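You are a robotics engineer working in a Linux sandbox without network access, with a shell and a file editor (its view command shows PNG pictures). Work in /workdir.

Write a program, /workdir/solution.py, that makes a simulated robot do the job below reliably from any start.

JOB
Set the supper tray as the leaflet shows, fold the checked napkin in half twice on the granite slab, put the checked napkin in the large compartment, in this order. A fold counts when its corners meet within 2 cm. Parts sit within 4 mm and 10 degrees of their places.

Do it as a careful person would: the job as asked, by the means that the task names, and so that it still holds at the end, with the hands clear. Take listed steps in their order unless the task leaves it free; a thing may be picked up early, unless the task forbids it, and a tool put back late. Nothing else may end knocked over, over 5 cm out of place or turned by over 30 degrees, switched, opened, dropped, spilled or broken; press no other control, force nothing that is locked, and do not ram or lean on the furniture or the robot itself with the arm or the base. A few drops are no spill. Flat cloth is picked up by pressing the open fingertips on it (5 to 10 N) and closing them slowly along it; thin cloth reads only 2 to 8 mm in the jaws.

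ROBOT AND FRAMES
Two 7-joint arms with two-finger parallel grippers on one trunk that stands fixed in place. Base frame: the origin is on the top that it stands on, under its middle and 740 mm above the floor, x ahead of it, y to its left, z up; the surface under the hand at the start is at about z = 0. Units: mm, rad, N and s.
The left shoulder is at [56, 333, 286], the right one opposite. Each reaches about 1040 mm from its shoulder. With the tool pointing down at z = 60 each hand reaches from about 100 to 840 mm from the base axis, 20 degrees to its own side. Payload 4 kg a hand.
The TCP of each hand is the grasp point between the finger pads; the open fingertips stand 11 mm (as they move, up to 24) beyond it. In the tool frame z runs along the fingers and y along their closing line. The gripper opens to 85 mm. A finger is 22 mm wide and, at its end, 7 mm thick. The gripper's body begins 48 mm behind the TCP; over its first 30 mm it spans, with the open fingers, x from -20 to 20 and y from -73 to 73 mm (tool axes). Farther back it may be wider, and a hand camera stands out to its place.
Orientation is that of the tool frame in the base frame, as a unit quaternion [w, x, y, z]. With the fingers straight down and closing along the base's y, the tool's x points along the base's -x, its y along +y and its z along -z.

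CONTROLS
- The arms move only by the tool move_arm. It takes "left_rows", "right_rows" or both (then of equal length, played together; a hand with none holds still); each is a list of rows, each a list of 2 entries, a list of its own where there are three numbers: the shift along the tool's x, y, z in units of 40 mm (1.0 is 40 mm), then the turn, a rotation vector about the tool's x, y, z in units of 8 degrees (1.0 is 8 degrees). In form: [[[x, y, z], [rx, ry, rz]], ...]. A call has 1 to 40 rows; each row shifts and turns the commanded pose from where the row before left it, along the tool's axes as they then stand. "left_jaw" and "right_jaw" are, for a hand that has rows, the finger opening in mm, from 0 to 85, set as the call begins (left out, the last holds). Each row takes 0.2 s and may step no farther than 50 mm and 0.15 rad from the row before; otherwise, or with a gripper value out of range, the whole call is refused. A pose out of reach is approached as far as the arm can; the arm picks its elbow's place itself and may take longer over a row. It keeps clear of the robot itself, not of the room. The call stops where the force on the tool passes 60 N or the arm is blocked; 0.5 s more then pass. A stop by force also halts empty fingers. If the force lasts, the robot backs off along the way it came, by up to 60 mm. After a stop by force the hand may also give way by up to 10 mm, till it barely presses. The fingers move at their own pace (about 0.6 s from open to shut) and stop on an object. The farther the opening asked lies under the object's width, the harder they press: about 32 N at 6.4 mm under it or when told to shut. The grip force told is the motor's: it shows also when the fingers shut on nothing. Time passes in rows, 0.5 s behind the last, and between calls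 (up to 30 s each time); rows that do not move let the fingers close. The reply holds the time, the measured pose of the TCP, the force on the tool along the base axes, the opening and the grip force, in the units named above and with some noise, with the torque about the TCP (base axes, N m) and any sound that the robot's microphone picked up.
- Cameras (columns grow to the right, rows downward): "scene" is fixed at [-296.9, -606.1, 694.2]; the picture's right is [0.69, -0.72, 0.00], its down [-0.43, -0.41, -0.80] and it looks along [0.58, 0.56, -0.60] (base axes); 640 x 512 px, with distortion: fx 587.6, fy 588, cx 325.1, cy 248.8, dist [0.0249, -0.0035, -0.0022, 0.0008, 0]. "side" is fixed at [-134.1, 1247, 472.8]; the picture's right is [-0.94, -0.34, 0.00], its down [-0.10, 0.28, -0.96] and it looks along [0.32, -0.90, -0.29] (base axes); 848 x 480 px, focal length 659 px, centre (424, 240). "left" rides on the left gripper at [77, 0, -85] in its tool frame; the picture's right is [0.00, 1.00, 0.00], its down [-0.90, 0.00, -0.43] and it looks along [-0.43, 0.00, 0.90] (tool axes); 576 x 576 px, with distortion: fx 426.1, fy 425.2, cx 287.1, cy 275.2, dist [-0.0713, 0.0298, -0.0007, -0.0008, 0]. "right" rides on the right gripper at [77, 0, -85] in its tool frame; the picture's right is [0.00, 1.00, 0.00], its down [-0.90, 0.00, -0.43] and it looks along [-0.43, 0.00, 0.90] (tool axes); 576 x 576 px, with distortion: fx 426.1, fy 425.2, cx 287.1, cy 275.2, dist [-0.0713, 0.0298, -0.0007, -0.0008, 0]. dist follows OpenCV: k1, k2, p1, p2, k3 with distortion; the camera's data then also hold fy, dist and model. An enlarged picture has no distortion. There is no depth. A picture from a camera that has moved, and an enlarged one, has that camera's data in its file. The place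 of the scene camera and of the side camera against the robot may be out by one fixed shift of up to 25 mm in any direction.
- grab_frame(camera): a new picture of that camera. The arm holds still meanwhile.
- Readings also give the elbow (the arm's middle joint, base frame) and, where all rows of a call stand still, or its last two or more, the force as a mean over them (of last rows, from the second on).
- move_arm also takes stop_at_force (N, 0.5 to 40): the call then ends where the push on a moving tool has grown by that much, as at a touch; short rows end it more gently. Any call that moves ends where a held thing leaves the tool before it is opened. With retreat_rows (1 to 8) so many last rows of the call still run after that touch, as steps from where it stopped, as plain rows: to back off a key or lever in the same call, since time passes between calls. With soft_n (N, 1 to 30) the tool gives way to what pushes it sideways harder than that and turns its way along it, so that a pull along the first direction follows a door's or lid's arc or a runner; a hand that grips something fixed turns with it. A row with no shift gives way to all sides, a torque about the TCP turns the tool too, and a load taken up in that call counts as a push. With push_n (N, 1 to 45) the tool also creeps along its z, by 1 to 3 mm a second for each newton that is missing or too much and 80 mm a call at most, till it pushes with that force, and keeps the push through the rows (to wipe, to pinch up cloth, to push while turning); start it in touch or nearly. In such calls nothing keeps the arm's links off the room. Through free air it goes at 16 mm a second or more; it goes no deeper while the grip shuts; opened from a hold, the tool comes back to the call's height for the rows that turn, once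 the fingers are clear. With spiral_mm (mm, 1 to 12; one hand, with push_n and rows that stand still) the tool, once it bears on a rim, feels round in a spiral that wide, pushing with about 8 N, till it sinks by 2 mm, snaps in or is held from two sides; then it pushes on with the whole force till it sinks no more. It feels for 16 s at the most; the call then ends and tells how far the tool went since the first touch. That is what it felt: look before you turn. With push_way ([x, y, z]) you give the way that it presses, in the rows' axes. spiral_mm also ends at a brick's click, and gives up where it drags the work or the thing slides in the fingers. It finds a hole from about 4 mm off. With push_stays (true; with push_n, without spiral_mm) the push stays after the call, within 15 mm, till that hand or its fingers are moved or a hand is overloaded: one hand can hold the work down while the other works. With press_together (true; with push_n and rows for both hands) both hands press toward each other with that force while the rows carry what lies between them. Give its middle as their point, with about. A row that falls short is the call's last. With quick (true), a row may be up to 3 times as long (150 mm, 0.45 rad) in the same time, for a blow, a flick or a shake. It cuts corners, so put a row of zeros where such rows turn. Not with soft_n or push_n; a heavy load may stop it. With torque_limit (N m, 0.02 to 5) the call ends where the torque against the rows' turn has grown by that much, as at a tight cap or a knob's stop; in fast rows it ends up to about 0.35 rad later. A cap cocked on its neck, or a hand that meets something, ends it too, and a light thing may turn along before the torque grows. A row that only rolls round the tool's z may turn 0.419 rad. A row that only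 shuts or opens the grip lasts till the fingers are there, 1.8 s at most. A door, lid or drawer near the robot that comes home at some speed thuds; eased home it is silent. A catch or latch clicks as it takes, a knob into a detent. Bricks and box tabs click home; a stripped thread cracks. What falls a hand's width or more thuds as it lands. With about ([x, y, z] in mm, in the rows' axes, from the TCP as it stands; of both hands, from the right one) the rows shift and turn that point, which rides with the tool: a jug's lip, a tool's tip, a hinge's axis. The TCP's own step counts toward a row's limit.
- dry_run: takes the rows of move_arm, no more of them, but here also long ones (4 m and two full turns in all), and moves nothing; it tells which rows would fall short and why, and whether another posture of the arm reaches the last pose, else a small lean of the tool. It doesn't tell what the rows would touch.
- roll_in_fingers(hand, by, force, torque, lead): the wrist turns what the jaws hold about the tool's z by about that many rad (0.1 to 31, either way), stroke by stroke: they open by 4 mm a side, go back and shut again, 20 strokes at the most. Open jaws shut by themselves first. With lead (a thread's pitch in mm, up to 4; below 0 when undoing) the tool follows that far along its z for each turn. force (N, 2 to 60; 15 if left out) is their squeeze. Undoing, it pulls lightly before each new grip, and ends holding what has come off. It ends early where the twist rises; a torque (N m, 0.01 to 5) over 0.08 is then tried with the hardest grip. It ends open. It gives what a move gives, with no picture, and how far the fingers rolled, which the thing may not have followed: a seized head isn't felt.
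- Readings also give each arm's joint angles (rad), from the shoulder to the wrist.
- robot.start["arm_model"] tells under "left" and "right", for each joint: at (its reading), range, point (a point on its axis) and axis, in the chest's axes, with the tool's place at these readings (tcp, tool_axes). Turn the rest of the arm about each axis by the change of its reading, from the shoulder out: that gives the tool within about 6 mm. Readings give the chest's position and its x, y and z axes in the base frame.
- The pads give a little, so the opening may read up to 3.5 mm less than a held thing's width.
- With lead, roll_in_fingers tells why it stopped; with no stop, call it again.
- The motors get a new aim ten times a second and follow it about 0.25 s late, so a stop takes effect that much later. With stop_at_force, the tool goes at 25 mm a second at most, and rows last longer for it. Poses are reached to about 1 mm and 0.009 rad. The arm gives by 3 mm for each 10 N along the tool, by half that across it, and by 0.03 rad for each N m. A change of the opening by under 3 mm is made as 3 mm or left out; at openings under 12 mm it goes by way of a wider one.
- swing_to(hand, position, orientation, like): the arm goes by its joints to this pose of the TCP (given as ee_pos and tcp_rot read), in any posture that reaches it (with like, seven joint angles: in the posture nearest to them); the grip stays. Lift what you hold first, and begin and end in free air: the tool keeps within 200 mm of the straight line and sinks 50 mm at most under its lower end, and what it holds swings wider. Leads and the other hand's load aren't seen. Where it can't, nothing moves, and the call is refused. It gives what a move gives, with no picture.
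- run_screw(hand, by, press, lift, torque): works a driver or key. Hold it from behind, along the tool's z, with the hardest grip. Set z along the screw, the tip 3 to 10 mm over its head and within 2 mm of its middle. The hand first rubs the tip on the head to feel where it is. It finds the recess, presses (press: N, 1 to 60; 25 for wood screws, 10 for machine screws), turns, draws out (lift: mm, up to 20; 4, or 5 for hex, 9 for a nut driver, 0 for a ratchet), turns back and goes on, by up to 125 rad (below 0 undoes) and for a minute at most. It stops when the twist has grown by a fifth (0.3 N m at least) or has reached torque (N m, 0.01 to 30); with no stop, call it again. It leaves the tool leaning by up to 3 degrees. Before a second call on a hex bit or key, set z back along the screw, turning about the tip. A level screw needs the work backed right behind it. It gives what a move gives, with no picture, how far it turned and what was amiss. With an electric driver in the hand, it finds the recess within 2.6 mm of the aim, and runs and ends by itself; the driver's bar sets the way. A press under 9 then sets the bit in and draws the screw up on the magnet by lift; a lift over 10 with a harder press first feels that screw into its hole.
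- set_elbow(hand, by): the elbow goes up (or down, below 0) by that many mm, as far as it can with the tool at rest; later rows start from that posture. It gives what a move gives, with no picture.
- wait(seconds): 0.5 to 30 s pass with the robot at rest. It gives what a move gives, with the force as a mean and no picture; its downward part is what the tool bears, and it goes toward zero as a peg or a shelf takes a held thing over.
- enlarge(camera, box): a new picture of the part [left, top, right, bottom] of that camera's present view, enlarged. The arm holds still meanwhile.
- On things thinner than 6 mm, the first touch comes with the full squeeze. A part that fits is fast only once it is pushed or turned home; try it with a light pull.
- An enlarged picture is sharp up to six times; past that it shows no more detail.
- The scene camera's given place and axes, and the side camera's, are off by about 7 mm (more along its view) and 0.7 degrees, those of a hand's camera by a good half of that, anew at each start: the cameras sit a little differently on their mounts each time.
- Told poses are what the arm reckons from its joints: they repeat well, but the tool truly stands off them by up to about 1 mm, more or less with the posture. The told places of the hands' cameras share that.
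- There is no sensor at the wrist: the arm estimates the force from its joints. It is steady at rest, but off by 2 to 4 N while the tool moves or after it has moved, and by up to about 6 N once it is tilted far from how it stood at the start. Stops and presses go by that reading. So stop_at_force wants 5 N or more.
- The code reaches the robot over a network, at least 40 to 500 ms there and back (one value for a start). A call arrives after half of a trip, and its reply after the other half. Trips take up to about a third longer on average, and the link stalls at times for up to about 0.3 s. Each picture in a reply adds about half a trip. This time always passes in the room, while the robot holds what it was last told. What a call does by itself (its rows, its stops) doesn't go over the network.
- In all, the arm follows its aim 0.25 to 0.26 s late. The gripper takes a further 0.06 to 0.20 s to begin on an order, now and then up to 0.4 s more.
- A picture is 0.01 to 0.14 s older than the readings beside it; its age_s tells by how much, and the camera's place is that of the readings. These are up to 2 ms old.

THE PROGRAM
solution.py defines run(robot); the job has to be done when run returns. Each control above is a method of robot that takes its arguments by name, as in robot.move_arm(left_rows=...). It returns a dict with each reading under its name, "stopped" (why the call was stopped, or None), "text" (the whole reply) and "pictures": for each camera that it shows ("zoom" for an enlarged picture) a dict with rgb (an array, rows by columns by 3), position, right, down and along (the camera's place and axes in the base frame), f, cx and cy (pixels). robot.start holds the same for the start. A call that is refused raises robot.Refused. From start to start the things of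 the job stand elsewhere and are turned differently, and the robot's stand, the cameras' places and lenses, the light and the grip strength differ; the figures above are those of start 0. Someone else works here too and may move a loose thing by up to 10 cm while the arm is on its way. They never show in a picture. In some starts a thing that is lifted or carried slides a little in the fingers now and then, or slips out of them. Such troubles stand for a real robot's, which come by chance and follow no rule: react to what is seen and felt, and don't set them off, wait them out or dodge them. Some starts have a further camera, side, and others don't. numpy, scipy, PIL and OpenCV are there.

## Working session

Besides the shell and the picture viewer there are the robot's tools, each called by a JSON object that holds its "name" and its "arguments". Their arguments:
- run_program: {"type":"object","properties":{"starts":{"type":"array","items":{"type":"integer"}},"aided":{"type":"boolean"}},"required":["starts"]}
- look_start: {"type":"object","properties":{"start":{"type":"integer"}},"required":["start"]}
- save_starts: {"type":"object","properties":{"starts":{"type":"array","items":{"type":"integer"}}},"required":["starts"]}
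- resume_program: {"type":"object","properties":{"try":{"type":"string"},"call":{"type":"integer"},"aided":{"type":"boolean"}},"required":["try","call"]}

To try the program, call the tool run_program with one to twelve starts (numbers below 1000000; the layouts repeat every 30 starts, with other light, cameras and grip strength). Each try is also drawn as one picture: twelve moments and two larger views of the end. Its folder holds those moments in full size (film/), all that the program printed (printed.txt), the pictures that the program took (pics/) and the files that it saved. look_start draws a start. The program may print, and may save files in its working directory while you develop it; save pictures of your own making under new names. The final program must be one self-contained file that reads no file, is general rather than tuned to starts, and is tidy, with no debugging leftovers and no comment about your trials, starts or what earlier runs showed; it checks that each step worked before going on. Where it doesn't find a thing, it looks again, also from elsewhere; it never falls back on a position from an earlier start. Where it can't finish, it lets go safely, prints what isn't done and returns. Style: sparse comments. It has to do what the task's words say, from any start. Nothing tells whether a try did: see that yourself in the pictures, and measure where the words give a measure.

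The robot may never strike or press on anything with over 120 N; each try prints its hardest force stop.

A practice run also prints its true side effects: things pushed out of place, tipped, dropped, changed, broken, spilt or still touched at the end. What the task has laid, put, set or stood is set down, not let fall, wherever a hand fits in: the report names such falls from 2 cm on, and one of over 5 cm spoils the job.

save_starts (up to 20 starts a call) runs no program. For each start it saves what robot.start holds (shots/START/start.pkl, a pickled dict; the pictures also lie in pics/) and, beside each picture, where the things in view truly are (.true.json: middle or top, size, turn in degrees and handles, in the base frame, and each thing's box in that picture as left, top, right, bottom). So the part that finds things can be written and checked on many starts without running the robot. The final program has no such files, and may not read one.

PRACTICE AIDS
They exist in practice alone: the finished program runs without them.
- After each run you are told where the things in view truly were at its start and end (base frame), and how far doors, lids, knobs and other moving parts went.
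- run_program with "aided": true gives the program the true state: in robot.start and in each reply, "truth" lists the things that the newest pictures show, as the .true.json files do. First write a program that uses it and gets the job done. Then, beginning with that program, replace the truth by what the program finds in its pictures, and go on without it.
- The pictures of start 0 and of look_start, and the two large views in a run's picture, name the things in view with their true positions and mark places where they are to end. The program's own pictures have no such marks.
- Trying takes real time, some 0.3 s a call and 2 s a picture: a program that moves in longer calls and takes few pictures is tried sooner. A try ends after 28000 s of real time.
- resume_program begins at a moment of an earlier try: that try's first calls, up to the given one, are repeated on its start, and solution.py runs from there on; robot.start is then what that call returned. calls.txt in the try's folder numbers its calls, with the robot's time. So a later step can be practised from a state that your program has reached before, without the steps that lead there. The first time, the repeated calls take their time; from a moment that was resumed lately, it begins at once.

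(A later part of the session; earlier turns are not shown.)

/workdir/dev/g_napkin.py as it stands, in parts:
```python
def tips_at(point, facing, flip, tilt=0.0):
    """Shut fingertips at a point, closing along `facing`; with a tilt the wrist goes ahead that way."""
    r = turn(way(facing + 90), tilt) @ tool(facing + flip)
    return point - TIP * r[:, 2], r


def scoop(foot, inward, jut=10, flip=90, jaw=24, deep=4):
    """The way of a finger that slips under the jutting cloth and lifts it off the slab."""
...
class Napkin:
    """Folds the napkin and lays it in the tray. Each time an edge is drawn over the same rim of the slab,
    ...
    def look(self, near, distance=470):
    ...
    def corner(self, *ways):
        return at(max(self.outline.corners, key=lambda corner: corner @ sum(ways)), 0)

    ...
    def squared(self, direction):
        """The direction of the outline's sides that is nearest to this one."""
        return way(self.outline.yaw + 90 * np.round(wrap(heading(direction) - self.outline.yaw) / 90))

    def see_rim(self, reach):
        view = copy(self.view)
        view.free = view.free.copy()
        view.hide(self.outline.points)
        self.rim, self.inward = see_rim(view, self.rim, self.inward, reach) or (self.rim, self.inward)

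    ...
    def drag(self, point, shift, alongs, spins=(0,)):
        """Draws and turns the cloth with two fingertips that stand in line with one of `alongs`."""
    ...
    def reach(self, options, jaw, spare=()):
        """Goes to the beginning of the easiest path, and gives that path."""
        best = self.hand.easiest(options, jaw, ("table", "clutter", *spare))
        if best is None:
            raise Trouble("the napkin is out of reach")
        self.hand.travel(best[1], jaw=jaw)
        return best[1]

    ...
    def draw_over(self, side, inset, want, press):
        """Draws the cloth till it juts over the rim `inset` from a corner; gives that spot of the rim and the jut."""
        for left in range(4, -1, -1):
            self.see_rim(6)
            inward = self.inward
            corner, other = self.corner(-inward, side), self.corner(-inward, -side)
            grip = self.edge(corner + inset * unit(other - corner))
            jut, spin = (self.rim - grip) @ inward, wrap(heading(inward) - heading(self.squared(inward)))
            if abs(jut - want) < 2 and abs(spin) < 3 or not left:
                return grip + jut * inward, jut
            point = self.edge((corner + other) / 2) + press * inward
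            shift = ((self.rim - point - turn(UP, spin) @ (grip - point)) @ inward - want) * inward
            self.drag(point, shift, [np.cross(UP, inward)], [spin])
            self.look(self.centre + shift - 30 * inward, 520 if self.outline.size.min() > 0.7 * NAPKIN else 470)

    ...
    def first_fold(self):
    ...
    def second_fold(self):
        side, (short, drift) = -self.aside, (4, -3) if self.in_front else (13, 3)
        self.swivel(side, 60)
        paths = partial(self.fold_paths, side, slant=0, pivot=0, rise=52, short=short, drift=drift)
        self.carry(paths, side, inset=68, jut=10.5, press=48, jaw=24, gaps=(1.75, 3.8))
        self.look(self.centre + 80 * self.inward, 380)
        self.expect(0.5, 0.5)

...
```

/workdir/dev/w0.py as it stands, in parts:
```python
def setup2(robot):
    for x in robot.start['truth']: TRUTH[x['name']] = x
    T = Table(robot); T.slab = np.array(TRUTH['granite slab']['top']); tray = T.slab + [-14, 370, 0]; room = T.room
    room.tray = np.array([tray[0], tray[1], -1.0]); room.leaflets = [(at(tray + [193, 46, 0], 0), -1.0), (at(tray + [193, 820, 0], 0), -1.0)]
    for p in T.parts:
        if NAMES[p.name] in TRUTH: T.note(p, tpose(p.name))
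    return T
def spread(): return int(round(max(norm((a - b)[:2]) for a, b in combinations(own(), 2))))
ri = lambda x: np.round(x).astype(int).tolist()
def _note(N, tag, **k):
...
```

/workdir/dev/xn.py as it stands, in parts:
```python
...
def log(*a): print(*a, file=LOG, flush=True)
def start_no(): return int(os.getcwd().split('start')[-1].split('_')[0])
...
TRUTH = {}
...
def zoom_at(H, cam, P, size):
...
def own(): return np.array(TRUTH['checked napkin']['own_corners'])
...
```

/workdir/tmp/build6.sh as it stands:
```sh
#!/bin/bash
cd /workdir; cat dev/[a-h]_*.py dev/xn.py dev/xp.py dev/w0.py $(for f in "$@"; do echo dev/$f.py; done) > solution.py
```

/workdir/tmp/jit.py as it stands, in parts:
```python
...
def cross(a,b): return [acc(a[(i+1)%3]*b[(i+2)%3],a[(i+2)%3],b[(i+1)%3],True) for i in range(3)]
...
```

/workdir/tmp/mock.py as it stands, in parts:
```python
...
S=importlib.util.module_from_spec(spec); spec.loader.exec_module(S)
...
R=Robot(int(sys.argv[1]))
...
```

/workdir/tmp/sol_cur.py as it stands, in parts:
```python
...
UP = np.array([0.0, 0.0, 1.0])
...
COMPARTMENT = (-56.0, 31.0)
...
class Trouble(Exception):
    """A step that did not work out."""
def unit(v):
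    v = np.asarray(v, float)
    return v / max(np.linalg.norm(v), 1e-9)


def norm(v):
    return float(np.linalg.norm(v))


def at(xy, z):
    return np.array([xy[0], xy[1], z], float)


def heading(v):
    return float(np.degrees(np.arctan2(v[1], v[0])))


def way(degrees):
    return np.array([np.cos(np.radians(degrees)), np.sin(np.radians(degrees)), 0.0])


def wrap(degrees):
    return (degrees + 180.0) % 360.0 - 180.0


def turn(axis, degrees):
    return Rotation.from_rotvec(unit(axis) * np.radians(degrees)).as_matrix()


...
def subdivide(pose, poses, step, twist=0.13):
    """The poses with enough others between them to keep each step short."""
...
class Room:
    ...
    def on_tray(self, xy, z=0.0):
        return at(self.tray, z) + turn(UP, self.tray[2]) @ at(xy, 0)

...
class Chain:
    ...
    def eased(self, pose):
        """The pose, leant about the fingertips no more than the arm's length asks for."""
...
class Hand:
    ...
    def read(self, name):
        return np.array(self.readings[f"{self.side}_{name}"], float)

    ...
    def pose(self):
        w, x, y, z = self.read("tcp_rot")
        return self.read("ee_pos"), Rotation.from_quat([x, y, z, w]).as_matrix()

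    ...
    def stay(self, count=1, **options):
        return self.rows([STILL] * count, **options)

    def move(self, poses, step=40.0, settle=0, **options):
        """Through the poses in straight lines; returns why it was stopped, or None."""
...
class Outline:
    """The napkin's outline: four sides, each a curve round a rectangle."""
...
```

```bash
cd /workdir; grep -il "diag" dev/*.py old/* 2>/dev/null; grep -n -i "diag" dev/*.py old/* | cut -c1-220 | head; ls runs | cut -c1-3 | uniq -c | tr '\n' ' '; cat dev/xn.py | head -140
```

```text
dev/a_motion.py
dev/xlib.py
old/a_motion_0.py
old/a_motion_v1.py
dev/a_motion.py:12:TOOL_DOWN = np.diag([-1.0, 1.0, -1.0])
dev/xlib.py:8:DOWN = np.diag([-1.0, 1.0, -1.0])
old/a_motion_0.py:12:TOOL_DOWN = np.diag([-1.0, 1.0, -1.0])
old/a_motion_v1.py:11:TOOL_DOWN = np.diag([-1.0, 1.0, -1.0])
      1 003       1 004       6 005       6 006       8 007       6 008      10 009      12 010      10 011      12 012      12 013      12 014      12 015       6 016      12 017      12 018      12 019      12 020      12 021      12 022       1 023      12 024      12 025       2 026       8 027       6 028       2 029       2 030       6 031      12 032      12 033       6 034      12 035      12 036      12 037       1 038      12 039      12 040       2 041       6 042      12 043      12 044      12 045      12 046      12 047      12 048      12 049      12 050      12 051      12 052       8 053       1 054       1 055       1 056       1 057 
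import os, time, pickle
from itertools import combinations
np.set_printoptions(precision=1, suppress=True, linewidth=200)
LOG = open('log.txt', 'a')
def log(*a): print(*a, file=LOG, flush=True)
def start_no(): return int(os.getcwd().split('start')[-1].split('_')[0])
_call = Hand.call
TRUTH = {}
def _logged(self, control, **k):
    t = time.time()
    r = _call(self, control, **k); h = self.side
    for x in r.get('truth', []): TRUTH[x['name']] = x
    if h+'_ee_pos' in r:
        known = ('_ee_pos','_tcp_rot','_ft_force','_torque','_finger_gap','_grasp_force','_joint angles','_elbow','chest','time','joints allow','mean force','stops so far')
        extra = [l[:200] for l in r['text'].split('\n') if not any(x in l.split(':')[0] for x in known)]
        log('%.1f' % r['time'], control, h, {a: (len(v) if 'rows' in a and not isinstance(v, int) else v) for a, v in k.items() if a not in ('hand','position','orientation','like')}, '->', r[h+'_ee_pos'], 'F', r[h+'_ft_force'], 'T', r[h+'_torque'], 'gap', r[h+'_finger_gap'], r[h+'_grasp_force'], 'q', np.round(r[h+'_joint angles'], 2).tolist(), extra or '', 'real %.1f' % (time.time()-t))
    return r
Hand.call = _logged
def zoom_at(H, cam, P, size):
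    c = H.robot.start['pictures'].get(cam)
    if c is None:
        f = sorted(__import__('glob').glob('/workdir/runs/*_start%d/pics/000_%s.json' % (start_no(), cam)))[0]; c = __import__('json').load(open(f)); c['rgb'] = cv2.imread(f[:-4] + 'png')
    d = np.array(P, float) - c['position']; z = d @ c['along']
    u, v = c['cx'] + c['f']*(d @ c['right'])/z, c['cy'] + c['f']*(d @ c['down'])/z
    h, w = c['rgb'].shape[:2]; a = min(w/2, size/2*c['f']/z); b = a*h/w
    u = np.clip(u, a, w-a); v = np.clip(v, b, h-b)
    return H.call('enlarge', camera=cam, box=[int(x) for x in (u-a, v-b, u+a, v+b)])['pictures']['zoom']
def own(): return np.array(TRUTH['checked napkin']['own_corners'])
def setup(robot, sides=('right',)):
    for x in robot.start['truth']: TRUTH[x['name']] = x
    slab = np.array(TRUTH['granite slab']['top']); tray = slab + [-14, 370, 0]
    room = Room(); room.tray = np.array([tray[0], tray[1], -1.0]); room.leaflets = [(at(np.array(TRUTH['leaflet']['centre']) - [96, -2, 0], 0), -1.0, 212) if 'leaflet' in TRUTH else (at(tray + [193, 46, 0], 0), -1.0, 232), (at(tray + [193, 820, 0], 0), -1.0, 235)]
    for n, r, h in (('soup cup', 42, 68), ('soup cup cover', 42, 34), ('salt pot', 17, 54), ('pepper pot', 17, 54), ('relish dish', 26, 32)):
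        if n in TRUTH: room.posts[n] = [(TRUTH[n]['centre'][:2], r, h)]
    rd = dict(robot.start); hands = {s: Hand(robot, rd, room, s) for s in ('left', 'right')}
    L = hands['left']; L.travel([L.cartesian([118, 420, 350, 0, 0, 0])])
    H = hands['right']; b = heading(H.chain.base - tray)
    views = [H.look_at(at(tray, 12), 440, [b + o + d for d in (0, -20, 20, -40, 40)], raise_by=6) for o in (-80, 0, 80)]
    room.tray, H.mount, q = fit_tray(views, room.tray, H.mount, True)
    log('calibrated', room.tray, H.mount.round(2).tolist(), q)
    pickle.dump(H.mount, open('mount.pkl', 'wb'))
    return hands, slab
def look_cloth(H, near, dist, tag, z=9.5):
    V = H.look_at(at(near, z), dist, [89, 179, 269, 359]); O = see_napkin(V, at(near, z))
    log('PIC', tag, 'size', O.size, 'whole', O.whole)
    return O
class Fr:
    def __init__(s, K1, u, v, order): s.K1, s.u, s.v, s.order = at(K1, 0), u, v, list(order)
    def P(s, a, b): return s.K1 + a*s.u + b*s.v
    def n(s, f): return np.sin(np.radians(f))*s.u + np.cos(np.radians(f))*s.v
    def hd(s, f): return heading(s.n(f))
    def note(s, tag):
        t = TRUTH['checked napkin']; c = own()[s.order]
        L = np.array([[round((k - s.K1) @ s.u), round((k - s.K1) @ s.v), k[2]] for k in c]).astype(int)
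        log('LOC', tag, L.tolist(), 'top', int(t['top_z']), t['lies_open'], (L[0]-L[2])[:2].tolist(), (L[1]-L[3])[:2].tolist(), 'sp', int(max(norm(a-b) for a, b in combinations(c, 2)))); return c
def track5(pts, flip, z0):
    out = []
    for p, h, hd, t, *r in pts:
        R = turn(np.cross(UP, way(hd)), t) @ turn(way(hd), r[0] if r else 0) @ tool(hd + flip)
        out.append((at(p, z0 + h) - TIP*R[:, 2], R))
    return out
def rollpath(F, g, end, D, phi1, h, k, last, tilt, t0=0, tend=30, roll=0, rise=45, hend=12, hd0=0):
    D0 = norm(at(end - g, 0)); f0 = np.degrees(np.arctan2((end-g) @ F.u, (end-g) @ F.v))
    pts = [(g, 0, F.hd(hd0), t0, roll), (g + 0.3*rise*F.n(0), 0.6*rise, F.hd(hd0*0.7 + k*phi1*0.3), t0 + (tilt-t0)*0.6, roll*0.6), (g + 0.9*rise*F.n(phi1/2), rise, F.hd(hd0*0.3 + k*phi1*0.7), tilt, roll*0.3), (g + D*F.n(phi1), 30 + (h-20), F.hd(k*phi1), tilt)]
    for s in np.linspace(0, 1, 7)[1:]:
        f = phi1 + (f0-phi1)*s
        pts.append((g + (D + (D0-D)*s)*F.n(f), h if s < 0.9 else hend, F.hd(k*phi1*(1-s) + last*s), min(tilt, tend + 45*(1-s))))
    return pts
def pinch(H, pose, jaw, force=7, lift=0.0):
    p, R = pose; p = p + (TIP - reach_of_tips(jaw))*R[:, 2] + lift*UP
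    H.move([(p + 2*UP, R)], step=20, jaw=jaw)
    H.stay(3, push_n=force)
    H.stay(2, push_n=force, jaw=0)
    log('pinched', H.gap)
def release(H, v, kind, z0, opening=22):
    H.stay(1, jaw=opening)
    p, R = H.pose
    if kind == 0:
        H.move([(p + 8*UP - 12*R[:, 2], R), (p - 25*R[:, 2] + 70*UP, R)], step=25)
    else:
        low = (hand_points(int(opening))[:40*3] @ R.T + p)[:, 2].min()
        low = (hand_points(int(opening)) @ R.T + p)[:, 2].min()
        p = p + (z0 + 1.5 - low)*UP
        H.move([(p, R), (p + kind*v, R), (p + (kind + 10)*v + 70*UP, R)], step=12)
import json
def rec(kind, **k):
    with open('rec.jsonl', 'a') as f: print(json.dumps(dict(kind=kind, **k), default=lambda x: np.round(np.asarray(x, float), 1).tolist()), file=f)
def loc(F): return np.array([[(k - F.K1) @ F.u, (k - F.K1) @ F.v, k[2]] for k in own()[F.order]])
def roll2(F, g, end, D, P):
    phi, h, k, last, tilt, rise, hd0 = (P[x] for x in 'phi h k last tilt rise hd0'.split()); t0 = P.get('t0', 0)
    D0 = norm(at(end - g, 0)); f0 = np.degrees(np.arctan2((end-g) @ F.u, (end-g) @ F.v)); y1 = k*phi - hd0
    pts = [(g, 0, F.hd(hd0), t0), (g + 0.3*rise*F.n(hd0), 0.6*rise, F.hd(hd0*0.7 + y1*0.3), t0 + (tilt-t0)*0.6), (g + 0.9*rise*F.n((phi + hd0)/2), rise, F.hd(hd0*0.3 + y1*0.7), tilt), (g + D*F.n(phi), 10 + h, F.hd(y1), tilt, P['roll']*0.5)]
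    for s in np.linspace(0, 1, 7)[1:]:
        f = phi + (f0-phi)*s; b = np.sin(np.pi*s)
        pts.append((g + (D + (D0-D)*s + P['bulge']*b)*F.n(f), h if s < 0.9 else P.get('hend', 12), F.hd(k*phi*(1-s) + last*s - hd0 + P['ymid']*b), min(tilt, P.get('tend', 30) + 45*(1-s)), P['roll']*(b if s > 0.5 else 0.5 + b/2)))
    return pts
def pinch2(H, F, inner, hd, flip, jaw, dh, force, still, ztop):
    """inner: where the inner finger's face stands."""
    n = way(hd); tl = lambda g: -np.degrees(np.arcsin(min(dh/max(g, 14), 0.14)))
    p, R = track5([(inner - jaw/2*n, -dh/2, hd, tl(jaw))], flip, ztop)[0]
    p = p + (TIP - reach_of_tips(jaw))*R[:, 2]
    H.move([(p + 2*UP, R)], step=20, jaw=jaw, settle=1)
    H.stay(3, push_n=force)
    gs = [jaw] + [g for g in np.arange(jaw - 8, 13, -8)] + [0]
    for g0, g1 in zip(gs, gs[1:]):
        R = H.pose[1]
        shift = R.T @ (n*(g0 - g1)/2*still*(1 if g1 else 0.5)) - [0, 0, reach_of_tips(g1) - reach_of_tips(g0)]
        spin = R.T @ np.cross(UP, n)*(tl(g1) - tl(g0))
        H.rows([[(shift/40).tolist(), (spin/8).tolist()], STILL], jaw=g1, push_n=force)
    log('pinched', H.gap)
def feasible(H, W, gap=0):
    if os.environ.get("DBG"): log("feas", H.room.clearance(W, gap, ("table",)), H.chain.follow(H.joints[None], subdivide(H.pose, W, 40)), H.joints.round(2).tolist())
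    return H.room.clearance(W, gap, ('table',)) > 5 and H.chain.follow(H.joints[None], subdivide(H.pose, W, 40))[0] < 0.97
def errs(F, tag, **k):
    L = loc(F); log('LOC', tag, L[:, :2].round().astype(int).tolist(), 'top', int(TRUTH['checked napkin']['top_z']), (L[0]-L[2])[:2].round().astype(int).tolist(), (L[1]-L[3])[:2].round().astype(int).tolist(),
        'sp', int(max(norm((a-b)[:2]) for a, b in combinations(L, 2))), k or ''); rec(tag, K=L, **k); return L
def rub(H, p, d, force, z=10.5, jaw=0):
    d = at(d, 0); hd = heading(d)
    path = lambda f: [(at(p, z + 45 + TIP), tool(hd + f)), (at(p, z + 3 + TIP), tool(hd + f)), (at(p + d, z + TIP), tool(hd + f)), (at(p + d, z + 45 + TIP), tool(hd + f))]
    b = H.easiest([(abs(H.polar(path(f)[0])[3] - H.polar(H.pose)[3])/900, path(f)) for f in (0, 90, 180, -90)], jaw, spare=('table',))
    if b is None: log('LOC unreachable rub'); return
    W = b[1]; H.travel(W, jaw=jaw); H.move(W[1:2], step=25); H.stay(3, push_n=force); q, R = H.pose
    H.move([(q + d, R)], step=6, push_n=force, settle=1); q, R = H.pose
    H.move([(q + 45*UP, R)], step=25)
def straddle(H, pose, jaw, force):
    p, R = pose; p = p + (TIP - reach_of_tips(jaw))*R[:, 2]
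    H.move([(p + 2*UP, R)], step=20, jaw=jaw, settle=1); H.stay(3, push_n=force)
    gs = [jaw] + [g for g in np.arange(jaw - 12, 13, -12)] + [0]
    for g0, g1 in zip(gs, gs[1:]):
        H.rows([[[0, 0, -(reach_of_tips(g1) - reach_of_tips(g0))/40], [0, 0, 0]], STILL], jaw=g1, push_n=force)
    log('pinched', H.gap)
```

```bash
cd /workdir; cat dev/c_cloth.py; cat tmp/off.py; cat tmp/u1.py; cat tmp/chk.sh
```

```text
class Outline:
    """The napkin's outline: four sides, each a curve round a rectangle."""

    def __init__(self, centre, yaw, sides):
        self.sides = sides
        self.corners = []
        for k in range(4):
            (a, b), (c, d) = sides[k][[-8, -1]], sides[(k + 1) % 4][[7, 0]]
            ahead, back = unit(unit(b - a) + way(yaw + 90 * k + 90)), unit(unit(d - c) + way(yaw + 90 * k))
            self.corners.append(b + ahead * np.linalg.solve(np.array([ahead[:2], -back[:2]]).T, (d - b)[:2])[0])
        self.corners = np.array(self.corners)
        self.centre, self.yaw = centre, yaw
        self.points = np.concatenate([np.vstack([s, c]) for s, c in zip(sides, self.corners)])
        self.size = np.array([np.median(sides[k] @ way(yaw + 90 * k)) - np.median(sides[k + 2] @ way(yaw + 90 * k))
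                              for k in (0, 1)])

    def edge(self, near, inward):
        """The point of the outline that lies in line with `near` along `inward`."""
        side = self.sides[int(np.round(wrap(heading(-inward) - self.yaw) / 90)) % 4]
        aside = np.abs((side - near) @ np.cross(UP, inward))
        return near + inward * np.mean((side[aside < aside.min() + 9] - near) @ inward)


def see_napkin(view, near, half=270):
    """The outline of the checked cloth near a point, or None."""
    points = grid(near, 0, half)
    rgb, free = view.sample(points, view.colours(0.9)), view.sample(points, view.free) > 0
    red, green, blue = np.moveaxis(rgb + 1, -1, 0)
    checks = ((red - 2 * green + blue) / (red + green + blue) > 0.22) & (red > 1.9 * green) & (red > 40) & free
    checks = cv2.morphologyEx(checks.astype(np.uint8), cv2.MORPH_OPEN, disc(2))
    count, labels = cv2.connectedComponents(cv2.dilate(checks, disc(15)))
    if count < 2:
        return None
    cloth = checks * (labels == 1 + np.argmax(np.bincount(labels[checks > 0])[1:]))
    if cloth.sum() < 1500:
        return None
    middle, size, yaw = cv2.minAreaRect(points[cloth > 0][:, :2].astype(np.float32))
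    centre, size = at(middle, near[2]), np.array(size) / 2

    # A colour table learnt inside and outside the red checks tells cloth from ground.
    hull = cv2.fillConvexPoly(np.zeros_like(checks), cv2.convexHull(cv2.findNonZero(cloth)), 1)
    away = cv2.distanceTransform(1 - hull, cv2.DIST_L2, 3)
    shade = np.log(rgb + 1)
    cells = np.stack([(shade[..., 0] - shade[..., 1]) * 30 + 8, (shade[..., 1] - shade[..., 2]) * 30 + 12,
                      shade[..., 1] * 9 - 15], axis=-1)
    cells = np.ravel_multi_index(tuple(np.moveaxis(cells.astype(int), -1, 0)), (64, 40, 40), mode="clip")
    inside, outside = (ndimage.gaussian_filter(np.bincount(cells[m], minlength=102400).reshape(64, 40, 40)
                                               / max(m.sum(), 1), 1.0).ravel()
                       for m in ((hull > 0) & free, (away > 14) & (away < 45) & free))
    vote = ((inside - outside) / (inside + outside + 2e-6))[cells].astype(np.float32) * free

    sides, seen = [], []
    for k in range(4):
        out, depth, length = yaw + 90 * k, size[k % 2], size[1 - k % 2]
        band = grid(centre + (depth - 10) * way(out), out, (36, max(length - 12, 12)))
        cell = (band - points[0, 0]).astype(np.float32)
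        votes = cv2.remap(vote, cell[..., 1], cell[..., 0], cv2.INTER_LINEAR)
        gain = ndimage.gaussian_filter1d(np.cumsum(votes, axis=0), 7, axis=1, mode="nearest")
        best = ndimage.gaussian_filter1d(np.argmax(gain, axis=0) + 0.5, 4, mode="nearest")
        sides.append((band[0] + best[:, None] * way(out))[::3])
        seen.append(view.sample((sides[-1] + 4 * way(out))[None], view.free).mean())
    outline = Outline(centre, yaw, sides)
    outline.whole = min(seen) > 0.9
    return outline


def see_rim(view, near, inward, reach):
    """The slab's edge within `reach` of a guess, as a point and the way in; None if it doesn't show."""
    band = grid(at(near, SLAB_TOP), heading(-inward), (reach, 180))
    free = view.sample(band, view.free) > 0
    red, yellow = hues(view.sample(band, view.balanced(0.8)) + 1e-3)
    vote = np.clip(np.hypot(red, yellow) / 0.26 - 1, -1, 1) * free
    found = np.argmax(ndimage.uniform_filter1d(np.cumsum(vote, axis=0), 9, axis=1), axis=0) + 0.5
    along = np.arange(len(found)) - 180
    seen = (found > 2) & (found < 2 * reach - 2) & free[np.minimum(found.astype(int) + 4, 2 * reach), along + 180]
    lines = np.array(list(product(np.arange(-0.1, 0.1, 0.005), range(2 * reach))))
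    close = (np.abs(lines[:, :1] * along + lines[:, 1:] - found) < 1.5) & seen
    close = close[np.argmax(close.sum(axis=1))]
    if close.sum() < 70:
        return None
    slope, middle = np.polyfit(along[close], found[close], 1)
    return at(near, 0) + (reach - middle) * inward, way(heading(inward) - np.degrees(slope))
"""offline helpers: rebuild a Table from a shot and recorded pictures"""
import pickle,sys,os,json,glob,importlib.util,numpy as np,cv2
np.set_printoptions(precision=1,suppress=True,linewidth=200)
src=''.join(open(f).read() for f in sorted(glob.glob('/workdir/dev/[a-h]_*.py')))
open('/workdir/tmp/sol_cur.py','w').write(src)
spec=importlib.util.spec_from_file_location('sol','/workdir/tmp/sol_cur.py'); S=importlib.util.module_from_spec(spec); spec.loader.exec_module(S)
NAMES = dict(cup='soup cup', cover='soup cup cover', dish='relish dish', salt='salt pot', pepper='pepper pot', spoon='beech soup spoon')
class R:
    class Refused(Exception): pass
    def __init__(s,n): s.start=pickle.load(open('/workdir/shots/%d/start.pkl'%(n%30),'rb'))
def truth(n): return {t['name']:t for c in ('right','left','scene','side') if os.path.exists('/workdir/shots/%d/pics/000_%s.true.json'%(n%30,c)) for t in json.load(open('/workdir/shots/%d/pics/000_%s.true.json'%(n%30,c)))['things']}
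def table(n,placed=0):
    T=S.Table(R(n)); t=truth(n); T.slab=np.array(t['granite slab']['top']); tray=T.slab+[-14,370,0]; room=T.room
    room.tray=np.array([tray[0],tray[1],-1.0]); room.leaflets=[(S.at(tray+[193,46,0],0),-1.0),(S.at(tray+[193,820,0],0),-1.0)]
    T.hands=T.nearest(room.on_tray((0,100)))
    for i,p in enumerate(T.parts):
        if i<placed: T.note(p,(T.place_of(p),S.turn(S.UP,-1))); p.placed=True
        elif NAMES[p.name] in t: x=t[NAMES[p.name]]; T.note(p,(S.at(x['centre'],0),S.turn(S.UP,x['yaw']+90)))
    return T
def view(path,hand):
    d=json.load(open(path[:-4]+'.json')); d['rgb']=cv2.imread(path)[...,::-1]; return S.View(d,hand)
def pics(d): return sorted([p for p in glob.glob(d+'/pics/*.png') if '/000_' not in p],key=lambda p:int(p.split('/')[-1].split('_')[0]))
from off import *
for n in (100053,100264,100355):
    T=table(n,6); N=S.Napkin(T); H=N.hand=T.nearest(T.slab)[0]; P=pics('/workdir/runs/052_start%d'%n)
    H.wood=S.wood_colour([view(p,H) for p in P[3:6]])
    N.view=view(P[-1],H); N.level=11.5; N.outline=S.see_napkin(N.view,np.array([236,-658,11.5])); N.inward,N.aside=S.way(-1),S.way(89); N.rim=S.at(T.slab,0)-193*N.inward; N.see_rim(6)
    c,o=N.corner(-N.inward,N.aside),N.corner(-N.inward,-N.aside); g=N.edge(c+58*S.unit(o-c)); jut=(N.rim-g)@N.inward
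    print(n,N.outline.size,N.outline.yaw,g,jut)
    for cost,path in N.lay_paths(g+jut*N.inward,jut):
        print(round(cost,2),[round(T.room.clearance([p],40,('table','clutter','tray'))) for p in path],[round(H.chain.plan(path[:i+1],H.joints)[1],2) for i in range(len(path))])
#!/bin/bash
cd /workdir; for s in "$@"; do ( python tmp/mock.py $s >/dev/null 2>tmp/err_$s.txt; echo "$s $(grep -h -E 'LOC (trouble|facing)' tmp/mk_start$s/log.txt | cut -c5- | sed "s,\[.*t11,,;s,t11,," | tr '\n' ' ') $(tail -1 tmp/err_$s.txt)"; rm -rf tmp/mk_start$s tmp/err_$s.txt ) & while [ $(jobs -r | wc -l) -ge 2 ]; do sleep 0.2; done; done; wait
```

```bash
cd /workdir; cp dev/g_napkin.py old/g_napkin_v2.py; python - <<'E'
import re
s=open('dev/g_napkin.py').read()
s=s.replace("""            jut, spin = (self.rim - grip) @ inward, wrap(heading(inward) - heading(self.squared(inward)))
            if abs(jut - want) < 2 and abs(spin) < 3 or not left:""","""            jut, spin = (self.rim - grip) @ inward, (heading(inward) - heading(other - corner)) % 180 - 90
            if abs(jut - want) < 2.2 and abs(spin) < 4 or not left:""")
s=s.replace("""            shift = ((self.rim - point - turn(UP, spin) @ (grip - point)) @ inward - want) * inward
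""","""            shift = (self.rim - point - turn(UP, spin) @ (grip - point)) @ inward - want
            shift = (shift + np.sign(shift)) * inward
""")
open('dev/g_napkin.py','w').write(s)
E
cat > dev/w4.py <<'E'
TUNE = dict(jut=22, deep=12, jaw=40, press=70, high=300, zoom=0, back=0, tend=28)
DR = [0]
_drag = Napkin.drag
def _drag2(N, *a, **k):
    log('LOC drag'); return _drag(N, *a, **k)
Napkin.drag = _drag2
def draw_corner(N, want, press):
    for left in range(3, -1, -1):
        N.see_rim(6); inward = N.inward; tip = N.corner(-inward)
        jut, spin = (N.rim - tip) @ inward, wrap(heading(-inward) - heading(tip - N.centre))
        if abs(jut - want) < 3.5 and abs(spin) < 10 or not left: return tip + jut * inward, jut
        point = tip + press * unit(N.centre - tip)
        shift = (N.rim - point) @ inward + press - want; shift = (shift + np.sign(shift)) * inward
        N.drag(point, shift, [np.cross(UP, inward)], [spin])
        N.look(N.centre + shift - 30 * inward, 420)
def swivel_corner(N, side, leeway, jut):
    inward, yaw = N.inward, N.outline.yaw
    def strain(spot):
        poses = (scoop(spot, inward)[1], tips_at(spot + 30 * inward, 0, 0), tips_at(spot + 150 * inward, heading(inward), 0, 0))
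        return max(map(N.hand.chain.stretch, poses)) + norm(spot - N.rim) / 1000
    goal = min((N.rim + by * N.aside for by in np.linspace(-leeway, leeway, 9)), key=strain)
    arm = N.corner(side) - N.centre
    goal, spin = goal + (norm(arm) - jut) * inward, wrap(heading(-inward) - heading(arm))
    N.drag(N.centre, goal - N.centre, [way(yaw + 45), way(yaw + 135)], [spin, spin - 360 * np.sign(spin)] if abs(spin) > 120 else [spin])
    N.look(goal - 30 * inward, 420)
def lay3(self, box, facings, foot, jut):
    chain, inward, options = self.hand.chain, self.inward, []
    arm = foot + TUNE['deep'] * inward - self.centre; high = TUNE['high']; hang = 115 + norm(arm)
    skew = wrap(heading(arm) - heading(-inward))
    for facing, flip, lean in product(facings, (90, -90), (TUNE['tend'], 16, 6)):
        end = box + (norm(arm) - TUNE['back']) * way(facing)
        lift = [chain.eased(tips_at(at(foot + far * inward, z), heading(-inward), flip, tilt)) for far, z, tilt in ((15, 60, 35), (45, 120, 20), (90, 195, 0), (140, high, 0))]
        down = [chain.eased(tips_at(at(end - far * way(facing), z + box[2]), facing - skew, flip, min(tilt, lean))) for far, z, tilt in ((hang + 40, high, 0), (hang + 40, hang + 45, 0), (hang + 17, hang + 15, 0), (140, 134, 0), (80, 72, 5), (40, 40, 12), (12, 22, 22), (0, 14, 28))]
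        if min(norm((p - chain.base)[:2]) for p, _ in subdivide(lift[-1], down, 40)) > 190:
            options.append((abs(wrap(facing - heading(-inward))) / 400 + (28 - lean) / 60, scoop(foot, inward, jut, -flip, TUNE['jaw'], TUNE['deep']) + lift + down))
    C = own()[self.order][[2, 0, 1, 3]]
    _note(self, 'drawn', jut=round(float(jut), 1), true=[(int(round((self.rim - c) @ inward)), int(round(c[2]))) for c in C]); self.C0 = own()
    return options
def transport(N, box, facings):
    hand, jaw = N.hand, TUNE['jaw']
    for more in (0, 5):
        path = N.reach(lay3(N, box, facings, *draw_corner(N, TUNE['jut'] + more, TUNE['press'])), jaw, ('tray',))
        hand.move(path[1:2], step=15, settle=1); hand.move(path[2:5], step=3); hand.stay(jaw=0); log('LOC shut', hand.gap)
        if 2.3 < hand.gap < 4.5: break
        hand.stay(jaw=jaw); hand.move(path[3::-1], step=6); N.look(N.centre, 420)
    else: raise Trouble('no grip')
    if TUNE['zoom']:
        for a, b in ((5, 9), (9, 11), (11, 13), (13, 14), (14, 17)):
            hand.move(path[a:b], step=25); TAG[0] = 'z'; zoom_at(hand, 'scene', at(hand.pose[0], max(hand.pose[0][2] - 110, 30)), 380)
    else: hand.move(path[5:], step=25)
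    hand.stay(jaw=22); p, r = hand.pose
    hand.move([(p + 8 * UP - 12 * r[:, 2], r), (p + 70 * UP - 25 * r[:, 2], r)], step=25)
    N.look(box, 330); f = way(heading(path[-1][0] - path[-6][0])); off = at(TRUTH['checked napkin']['centre'], 0) - box
    _note(N, 'laid', off=ri([off @ f, off @ np.cross(UP, f)]), yaw=ri((N.outline.yaw - N.room.tray[2] + 45) % 90 - 45), size=ri(N.outline.size))
def series(N, variants):
    base = dict(TUNE); TUNE.update(variants[0])
    swivel_corner(N, N.inward - N.aside, 50, TUNE['jut'])
    for i, v in enumerate(variants):
        TUNE.clear(); TUNE.update(base); TUNE.update(v); log('LOC variant', v)
        box = at(N.centre, 2); box += (125 - (box - N.rim) @ N.inward) * N.inward
        if i < len(variants) - 1: transport(N, box, [heading(-N.inward)])
        else: transport(N, N.room.on_tray(COMPARTMENT), N.room.tray[2] + np.array([45, 135, -45, -135]))
        if not os.environ.get('MOCK') and (spread() > 35 or N.outline.size.min() < 140): return
def run(robot):
    T = setup2(robot); N = Napkin(T); log('LOC variant', start_no() % 30); i = (start_no() - 13680) // 30 % 12
    j = (16, 22, 28)
    try: N.first_fold(); N.second_fold(); series(N, [dict(jut=j[i % 3], zoom=1), dict(jut=j[(i + 1) % 3]), dict(jut=j[(i + 2) % 3], zoom=1)])
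    except Trouble as e: log('LOC trouble', e)
E
cat tmp/mock.py | head -80
```

```text
import pickle,sys,os,importlib.util,numpy as np,json,cv2,time
from scipy.spatial.transform import Rotation
spec=importlib.util.spec_from_file_location('solution','/workdir/solution.py')
os.makedirs('/workdir/tmp/mk_start%s'%sys.argv[1],exist_ok=True); os.chdir('/workdir/tmp/mk_start%s'%sys.argv[1]); open('log.txt','w').close()
S=importlib.util.module_from_spec(spec); spec.loader.exec_module(S)
class Robot:
    class Refused(Exception): pass
    def __init__(s,n):
        s.start=pickle.load(open('/workdir/shots/%d/start.pkl'%(n%30),'rb')); s.r=dict(s.start); s.ch={h:S.Chain(s.start,h) for h in('left','right')}; s.n=0
        s.t0=list({t['name']:t for c in ('right','left','scene','side') for t in json.load(open('/workdir/shots/%d/pics/000_%s.true.json'%(n%30,c)))['things']}.values()); s.held=None
        s.c=np.array([t for t in s.t0 if t['name']=='checked napkin'][0]['own_corners']); s.start['truth']=s.truth(); s.rows=0; s.mid=s.c.mean(0); s.size=np.array([161.,161.]); s.yaw=0
    def truth(s):
        out=[dict(t) for t in s.t0]
        for t in out:
            if t['name']=='checked napkin': t['own_corners']=s.c.tolist()
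        return out
    def out(s,text=""):
        s.c[:,2]=30 if os.environ.get("UP") else s.c[:,2]
        s.r.update(text=text,stopped=None,truth=s.truth()); return dict(s.r)
    def put(s,h,p,R,q):
        x,y,z,w=Rotation.from_matrix(R).as_quat(); s.r[h+'_ee_pos']=p.round(1).tolist(); s.r[h+'_tcp_rot']=[w,x,y,z]; s.r[h+'_joint angles']=q.tolist()
    def move_arm(s,**k):
        for h in('left','right'):
            if h+'_rows' not in k: continue
            p=np.array(s.r[h+'_ee_pos'])
            w,x,y,z=s.r[h+'_tcp_rot']; R=Rotation.from_quat([x,y,z,w]).as_matrix()
            W={'soup cup':5,'soup cup cover':22,'relish dish':51,'salt pot':31,'pepper pot':31,'beech soup spoon':12}
            near=min((t for t in s.t0 if t['name'] in W),key=lambda t:abs(np.linalg.norm((t['centre']-p-15*R[:,2])[:2])-39*(t['name']=='soup cup')))
            if s.held and k.get(h+'_jaw',0)>5:
                t=s.held[0]; z0=66 if 'cover' in t['name'] else 6; t['centre'][2]=z0+t['size'][2]/2; t['foot_top_z']=[z0,z0+t['size'][2]]; s.held=None; s.r[h+'_finger_gap']=k[h+'_jaw']
            elif k.get(h+'_jaw',9)<5 and np.linalg.norm(near['centre']-p)<75:
                s.held=(near,R.T@(near['centre']-p),near['yaw']-S.heading(R[:,1])); s.r[h+'_finger_gap']=W[near['name']]
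            elif h+'_jaw' in k:
                if s.r[h+'_finger_gap']>5 and k[h+'_jaw']<5: s.g=p
                if s.r[h+'_finger_gap']<5 and k[h+'_jaw']>5 and p[2]<80:
                    d=(p-s.g)[:2]; ax=int(abs(d[1])>abs(d[0])); sg=np.sign(d[ax]); c=s.c.copy()
                    if s.n<2:
                        for i in range(4):
                            if (c[i,ax]-c[:,ax].mean())*sg<0:
                                j=min((j for j in range(4) if (c[j,ax]-c[:,ax].mean())*sg>0),key=lambda j:abs(c[j,1-ax]-c[i,1-ax])); s.c[i]=c[j]
                        s.mid[ax]+=sg*81; s.size[ax]/=2
                    else: s.mid[:2]=p[:2]
                    s.n+=1
                s.r[h+'_finger_gap']=max(k[h+'_jaw'],2.8)
            w,x,y,z=s.r[h+'_tcp_rot']; R=Rotation.from_quat([x,y,z,w]).as_matrix(); q=np.array([s.r[h+'_joint angles']])
            assert 1<=len(k[h+'_rows'])<=40
            for d,r in k[h+'_rows']:
                assert np.linalg.norm(d)*40<=50*(1+2*k.get("quick",0)) and np.linalg.norm(r)*8<=8.6*(1+2*k.get("quick",0)); s.rows+=1
                p=p+R@np.array(d)*40; R=R@Rotation.from_rotvec(np.radians(8*np.array(r))).as_matrix(); q,_,_=s.ch[h].approach(q,(p,R),3)
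            if k.get('push_n') and s.r[h+'_finger_gap']>60:
                p0=np.array(s.r[h+'_ee_pos']); a=sum(r[2] for d,r in k[h+'_rows'])*-8; T=S.turn(S.UP,a); s.c=(s.c-p0)@T.T+p0+(p-p0)*[1,1,0]; s.mid=T@(s.mid-p0)+p0+(p-p0)*[1,1,0]
                s.yaw+=a
                if abs(s.yaw)>60: q4=round(s.yaw/90); s.yaw-=90*q4; s.size=s.size[::-1].copy() if q4%2 else s.size
            s.put(h,p,R,q[0])
            if s.held: t=s.held[0]; t['centre']=(p+R@s.held[1]).tolist(); t['yaw']=s.held[2]+S.heading(R[:,1])
        return s.out()
    def swing_to(s,hand,position,orientation,like):
        w,x,y,z=orientation; s.put(hand,np.array(position),Rotation.from_quat([x,y,z,w]).as_matrix(),np.array(like)); return s.out()
    def grab_frame(s,camera): return {'pictures':{camera:s.start['pictures'].get(camera)},'truth':s.truth(),'text':''}
    def enlarge(s,camera,box): return {'pictures':{'zoom':s.start['pictures'].get(camera)},'truth':s.truth(),'text':''}
R=Robot(int(sys.argv[1]))
def fake(view,near,half=270):
    ce=R.mid.copy(); sz=R.size
    O=S.Outline(ce,0,[np.array([ce+sz[k%2]*S.way(90*k)+t*S.way(90*k+90) for t in np.arange(-sz[1-k%2]+12,sz[1-k%2]-12,3)]) for k in range(4)]); O.whole=True; return O
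os.environ["MOCK"]="1"; S.see_rim=lambda v,near,n,reach:(S.at([t for t in R.t0 if t["name"]=="granite slab"][0]["top"],0)-193*n,n)
S.see_napkin=fake; S.fit_tray=lambda v,p,m,*c,**k:(p,m,1.0)
t=time.time(); S.run(R); print('cpu %.1f rows %d'%(time.time()-t,R.rows),end=' ')
```

```bash
cd /workdir; python - <<'E'
s=open('tmp/mock.py').read()
s=s.replace("O=S.Outline(ce,0,[np.array([ce+sz[k%2]*S.way(90*k)+t*S.way(90*k+90)","O=S.Outline(ce,R.yaw,[np.array([ce+sz[k%2]*S.way(R.yaw+90*k)+t*S.way(R.yaw+90*k+90)")
s=s.replace("else: s.mid[:2]=p[:2]","else: s.mid[:2]=p[:2]+80*S.unit(S.at(R[:,2],0))[:2]")
open('tmp/mock.py','w').write(s)
E
bash tmp/build6.sh w4; bash tmp/chk.sh 13681 13713 13763 13770 13802 13843 13867
```

```text
13681 facing 179 facing 179 facing -136  
13713 facing 179 facing 179 facing 134  
13763 facing -91 facing -91 facing -46  
13770 facing -91 facing -91 facing -46  
13802 facing -91 facing -91 facing -46  
13843 facing -91 facing -91 facing -46  
13867 facing -91 facing -91 facing -45  
```

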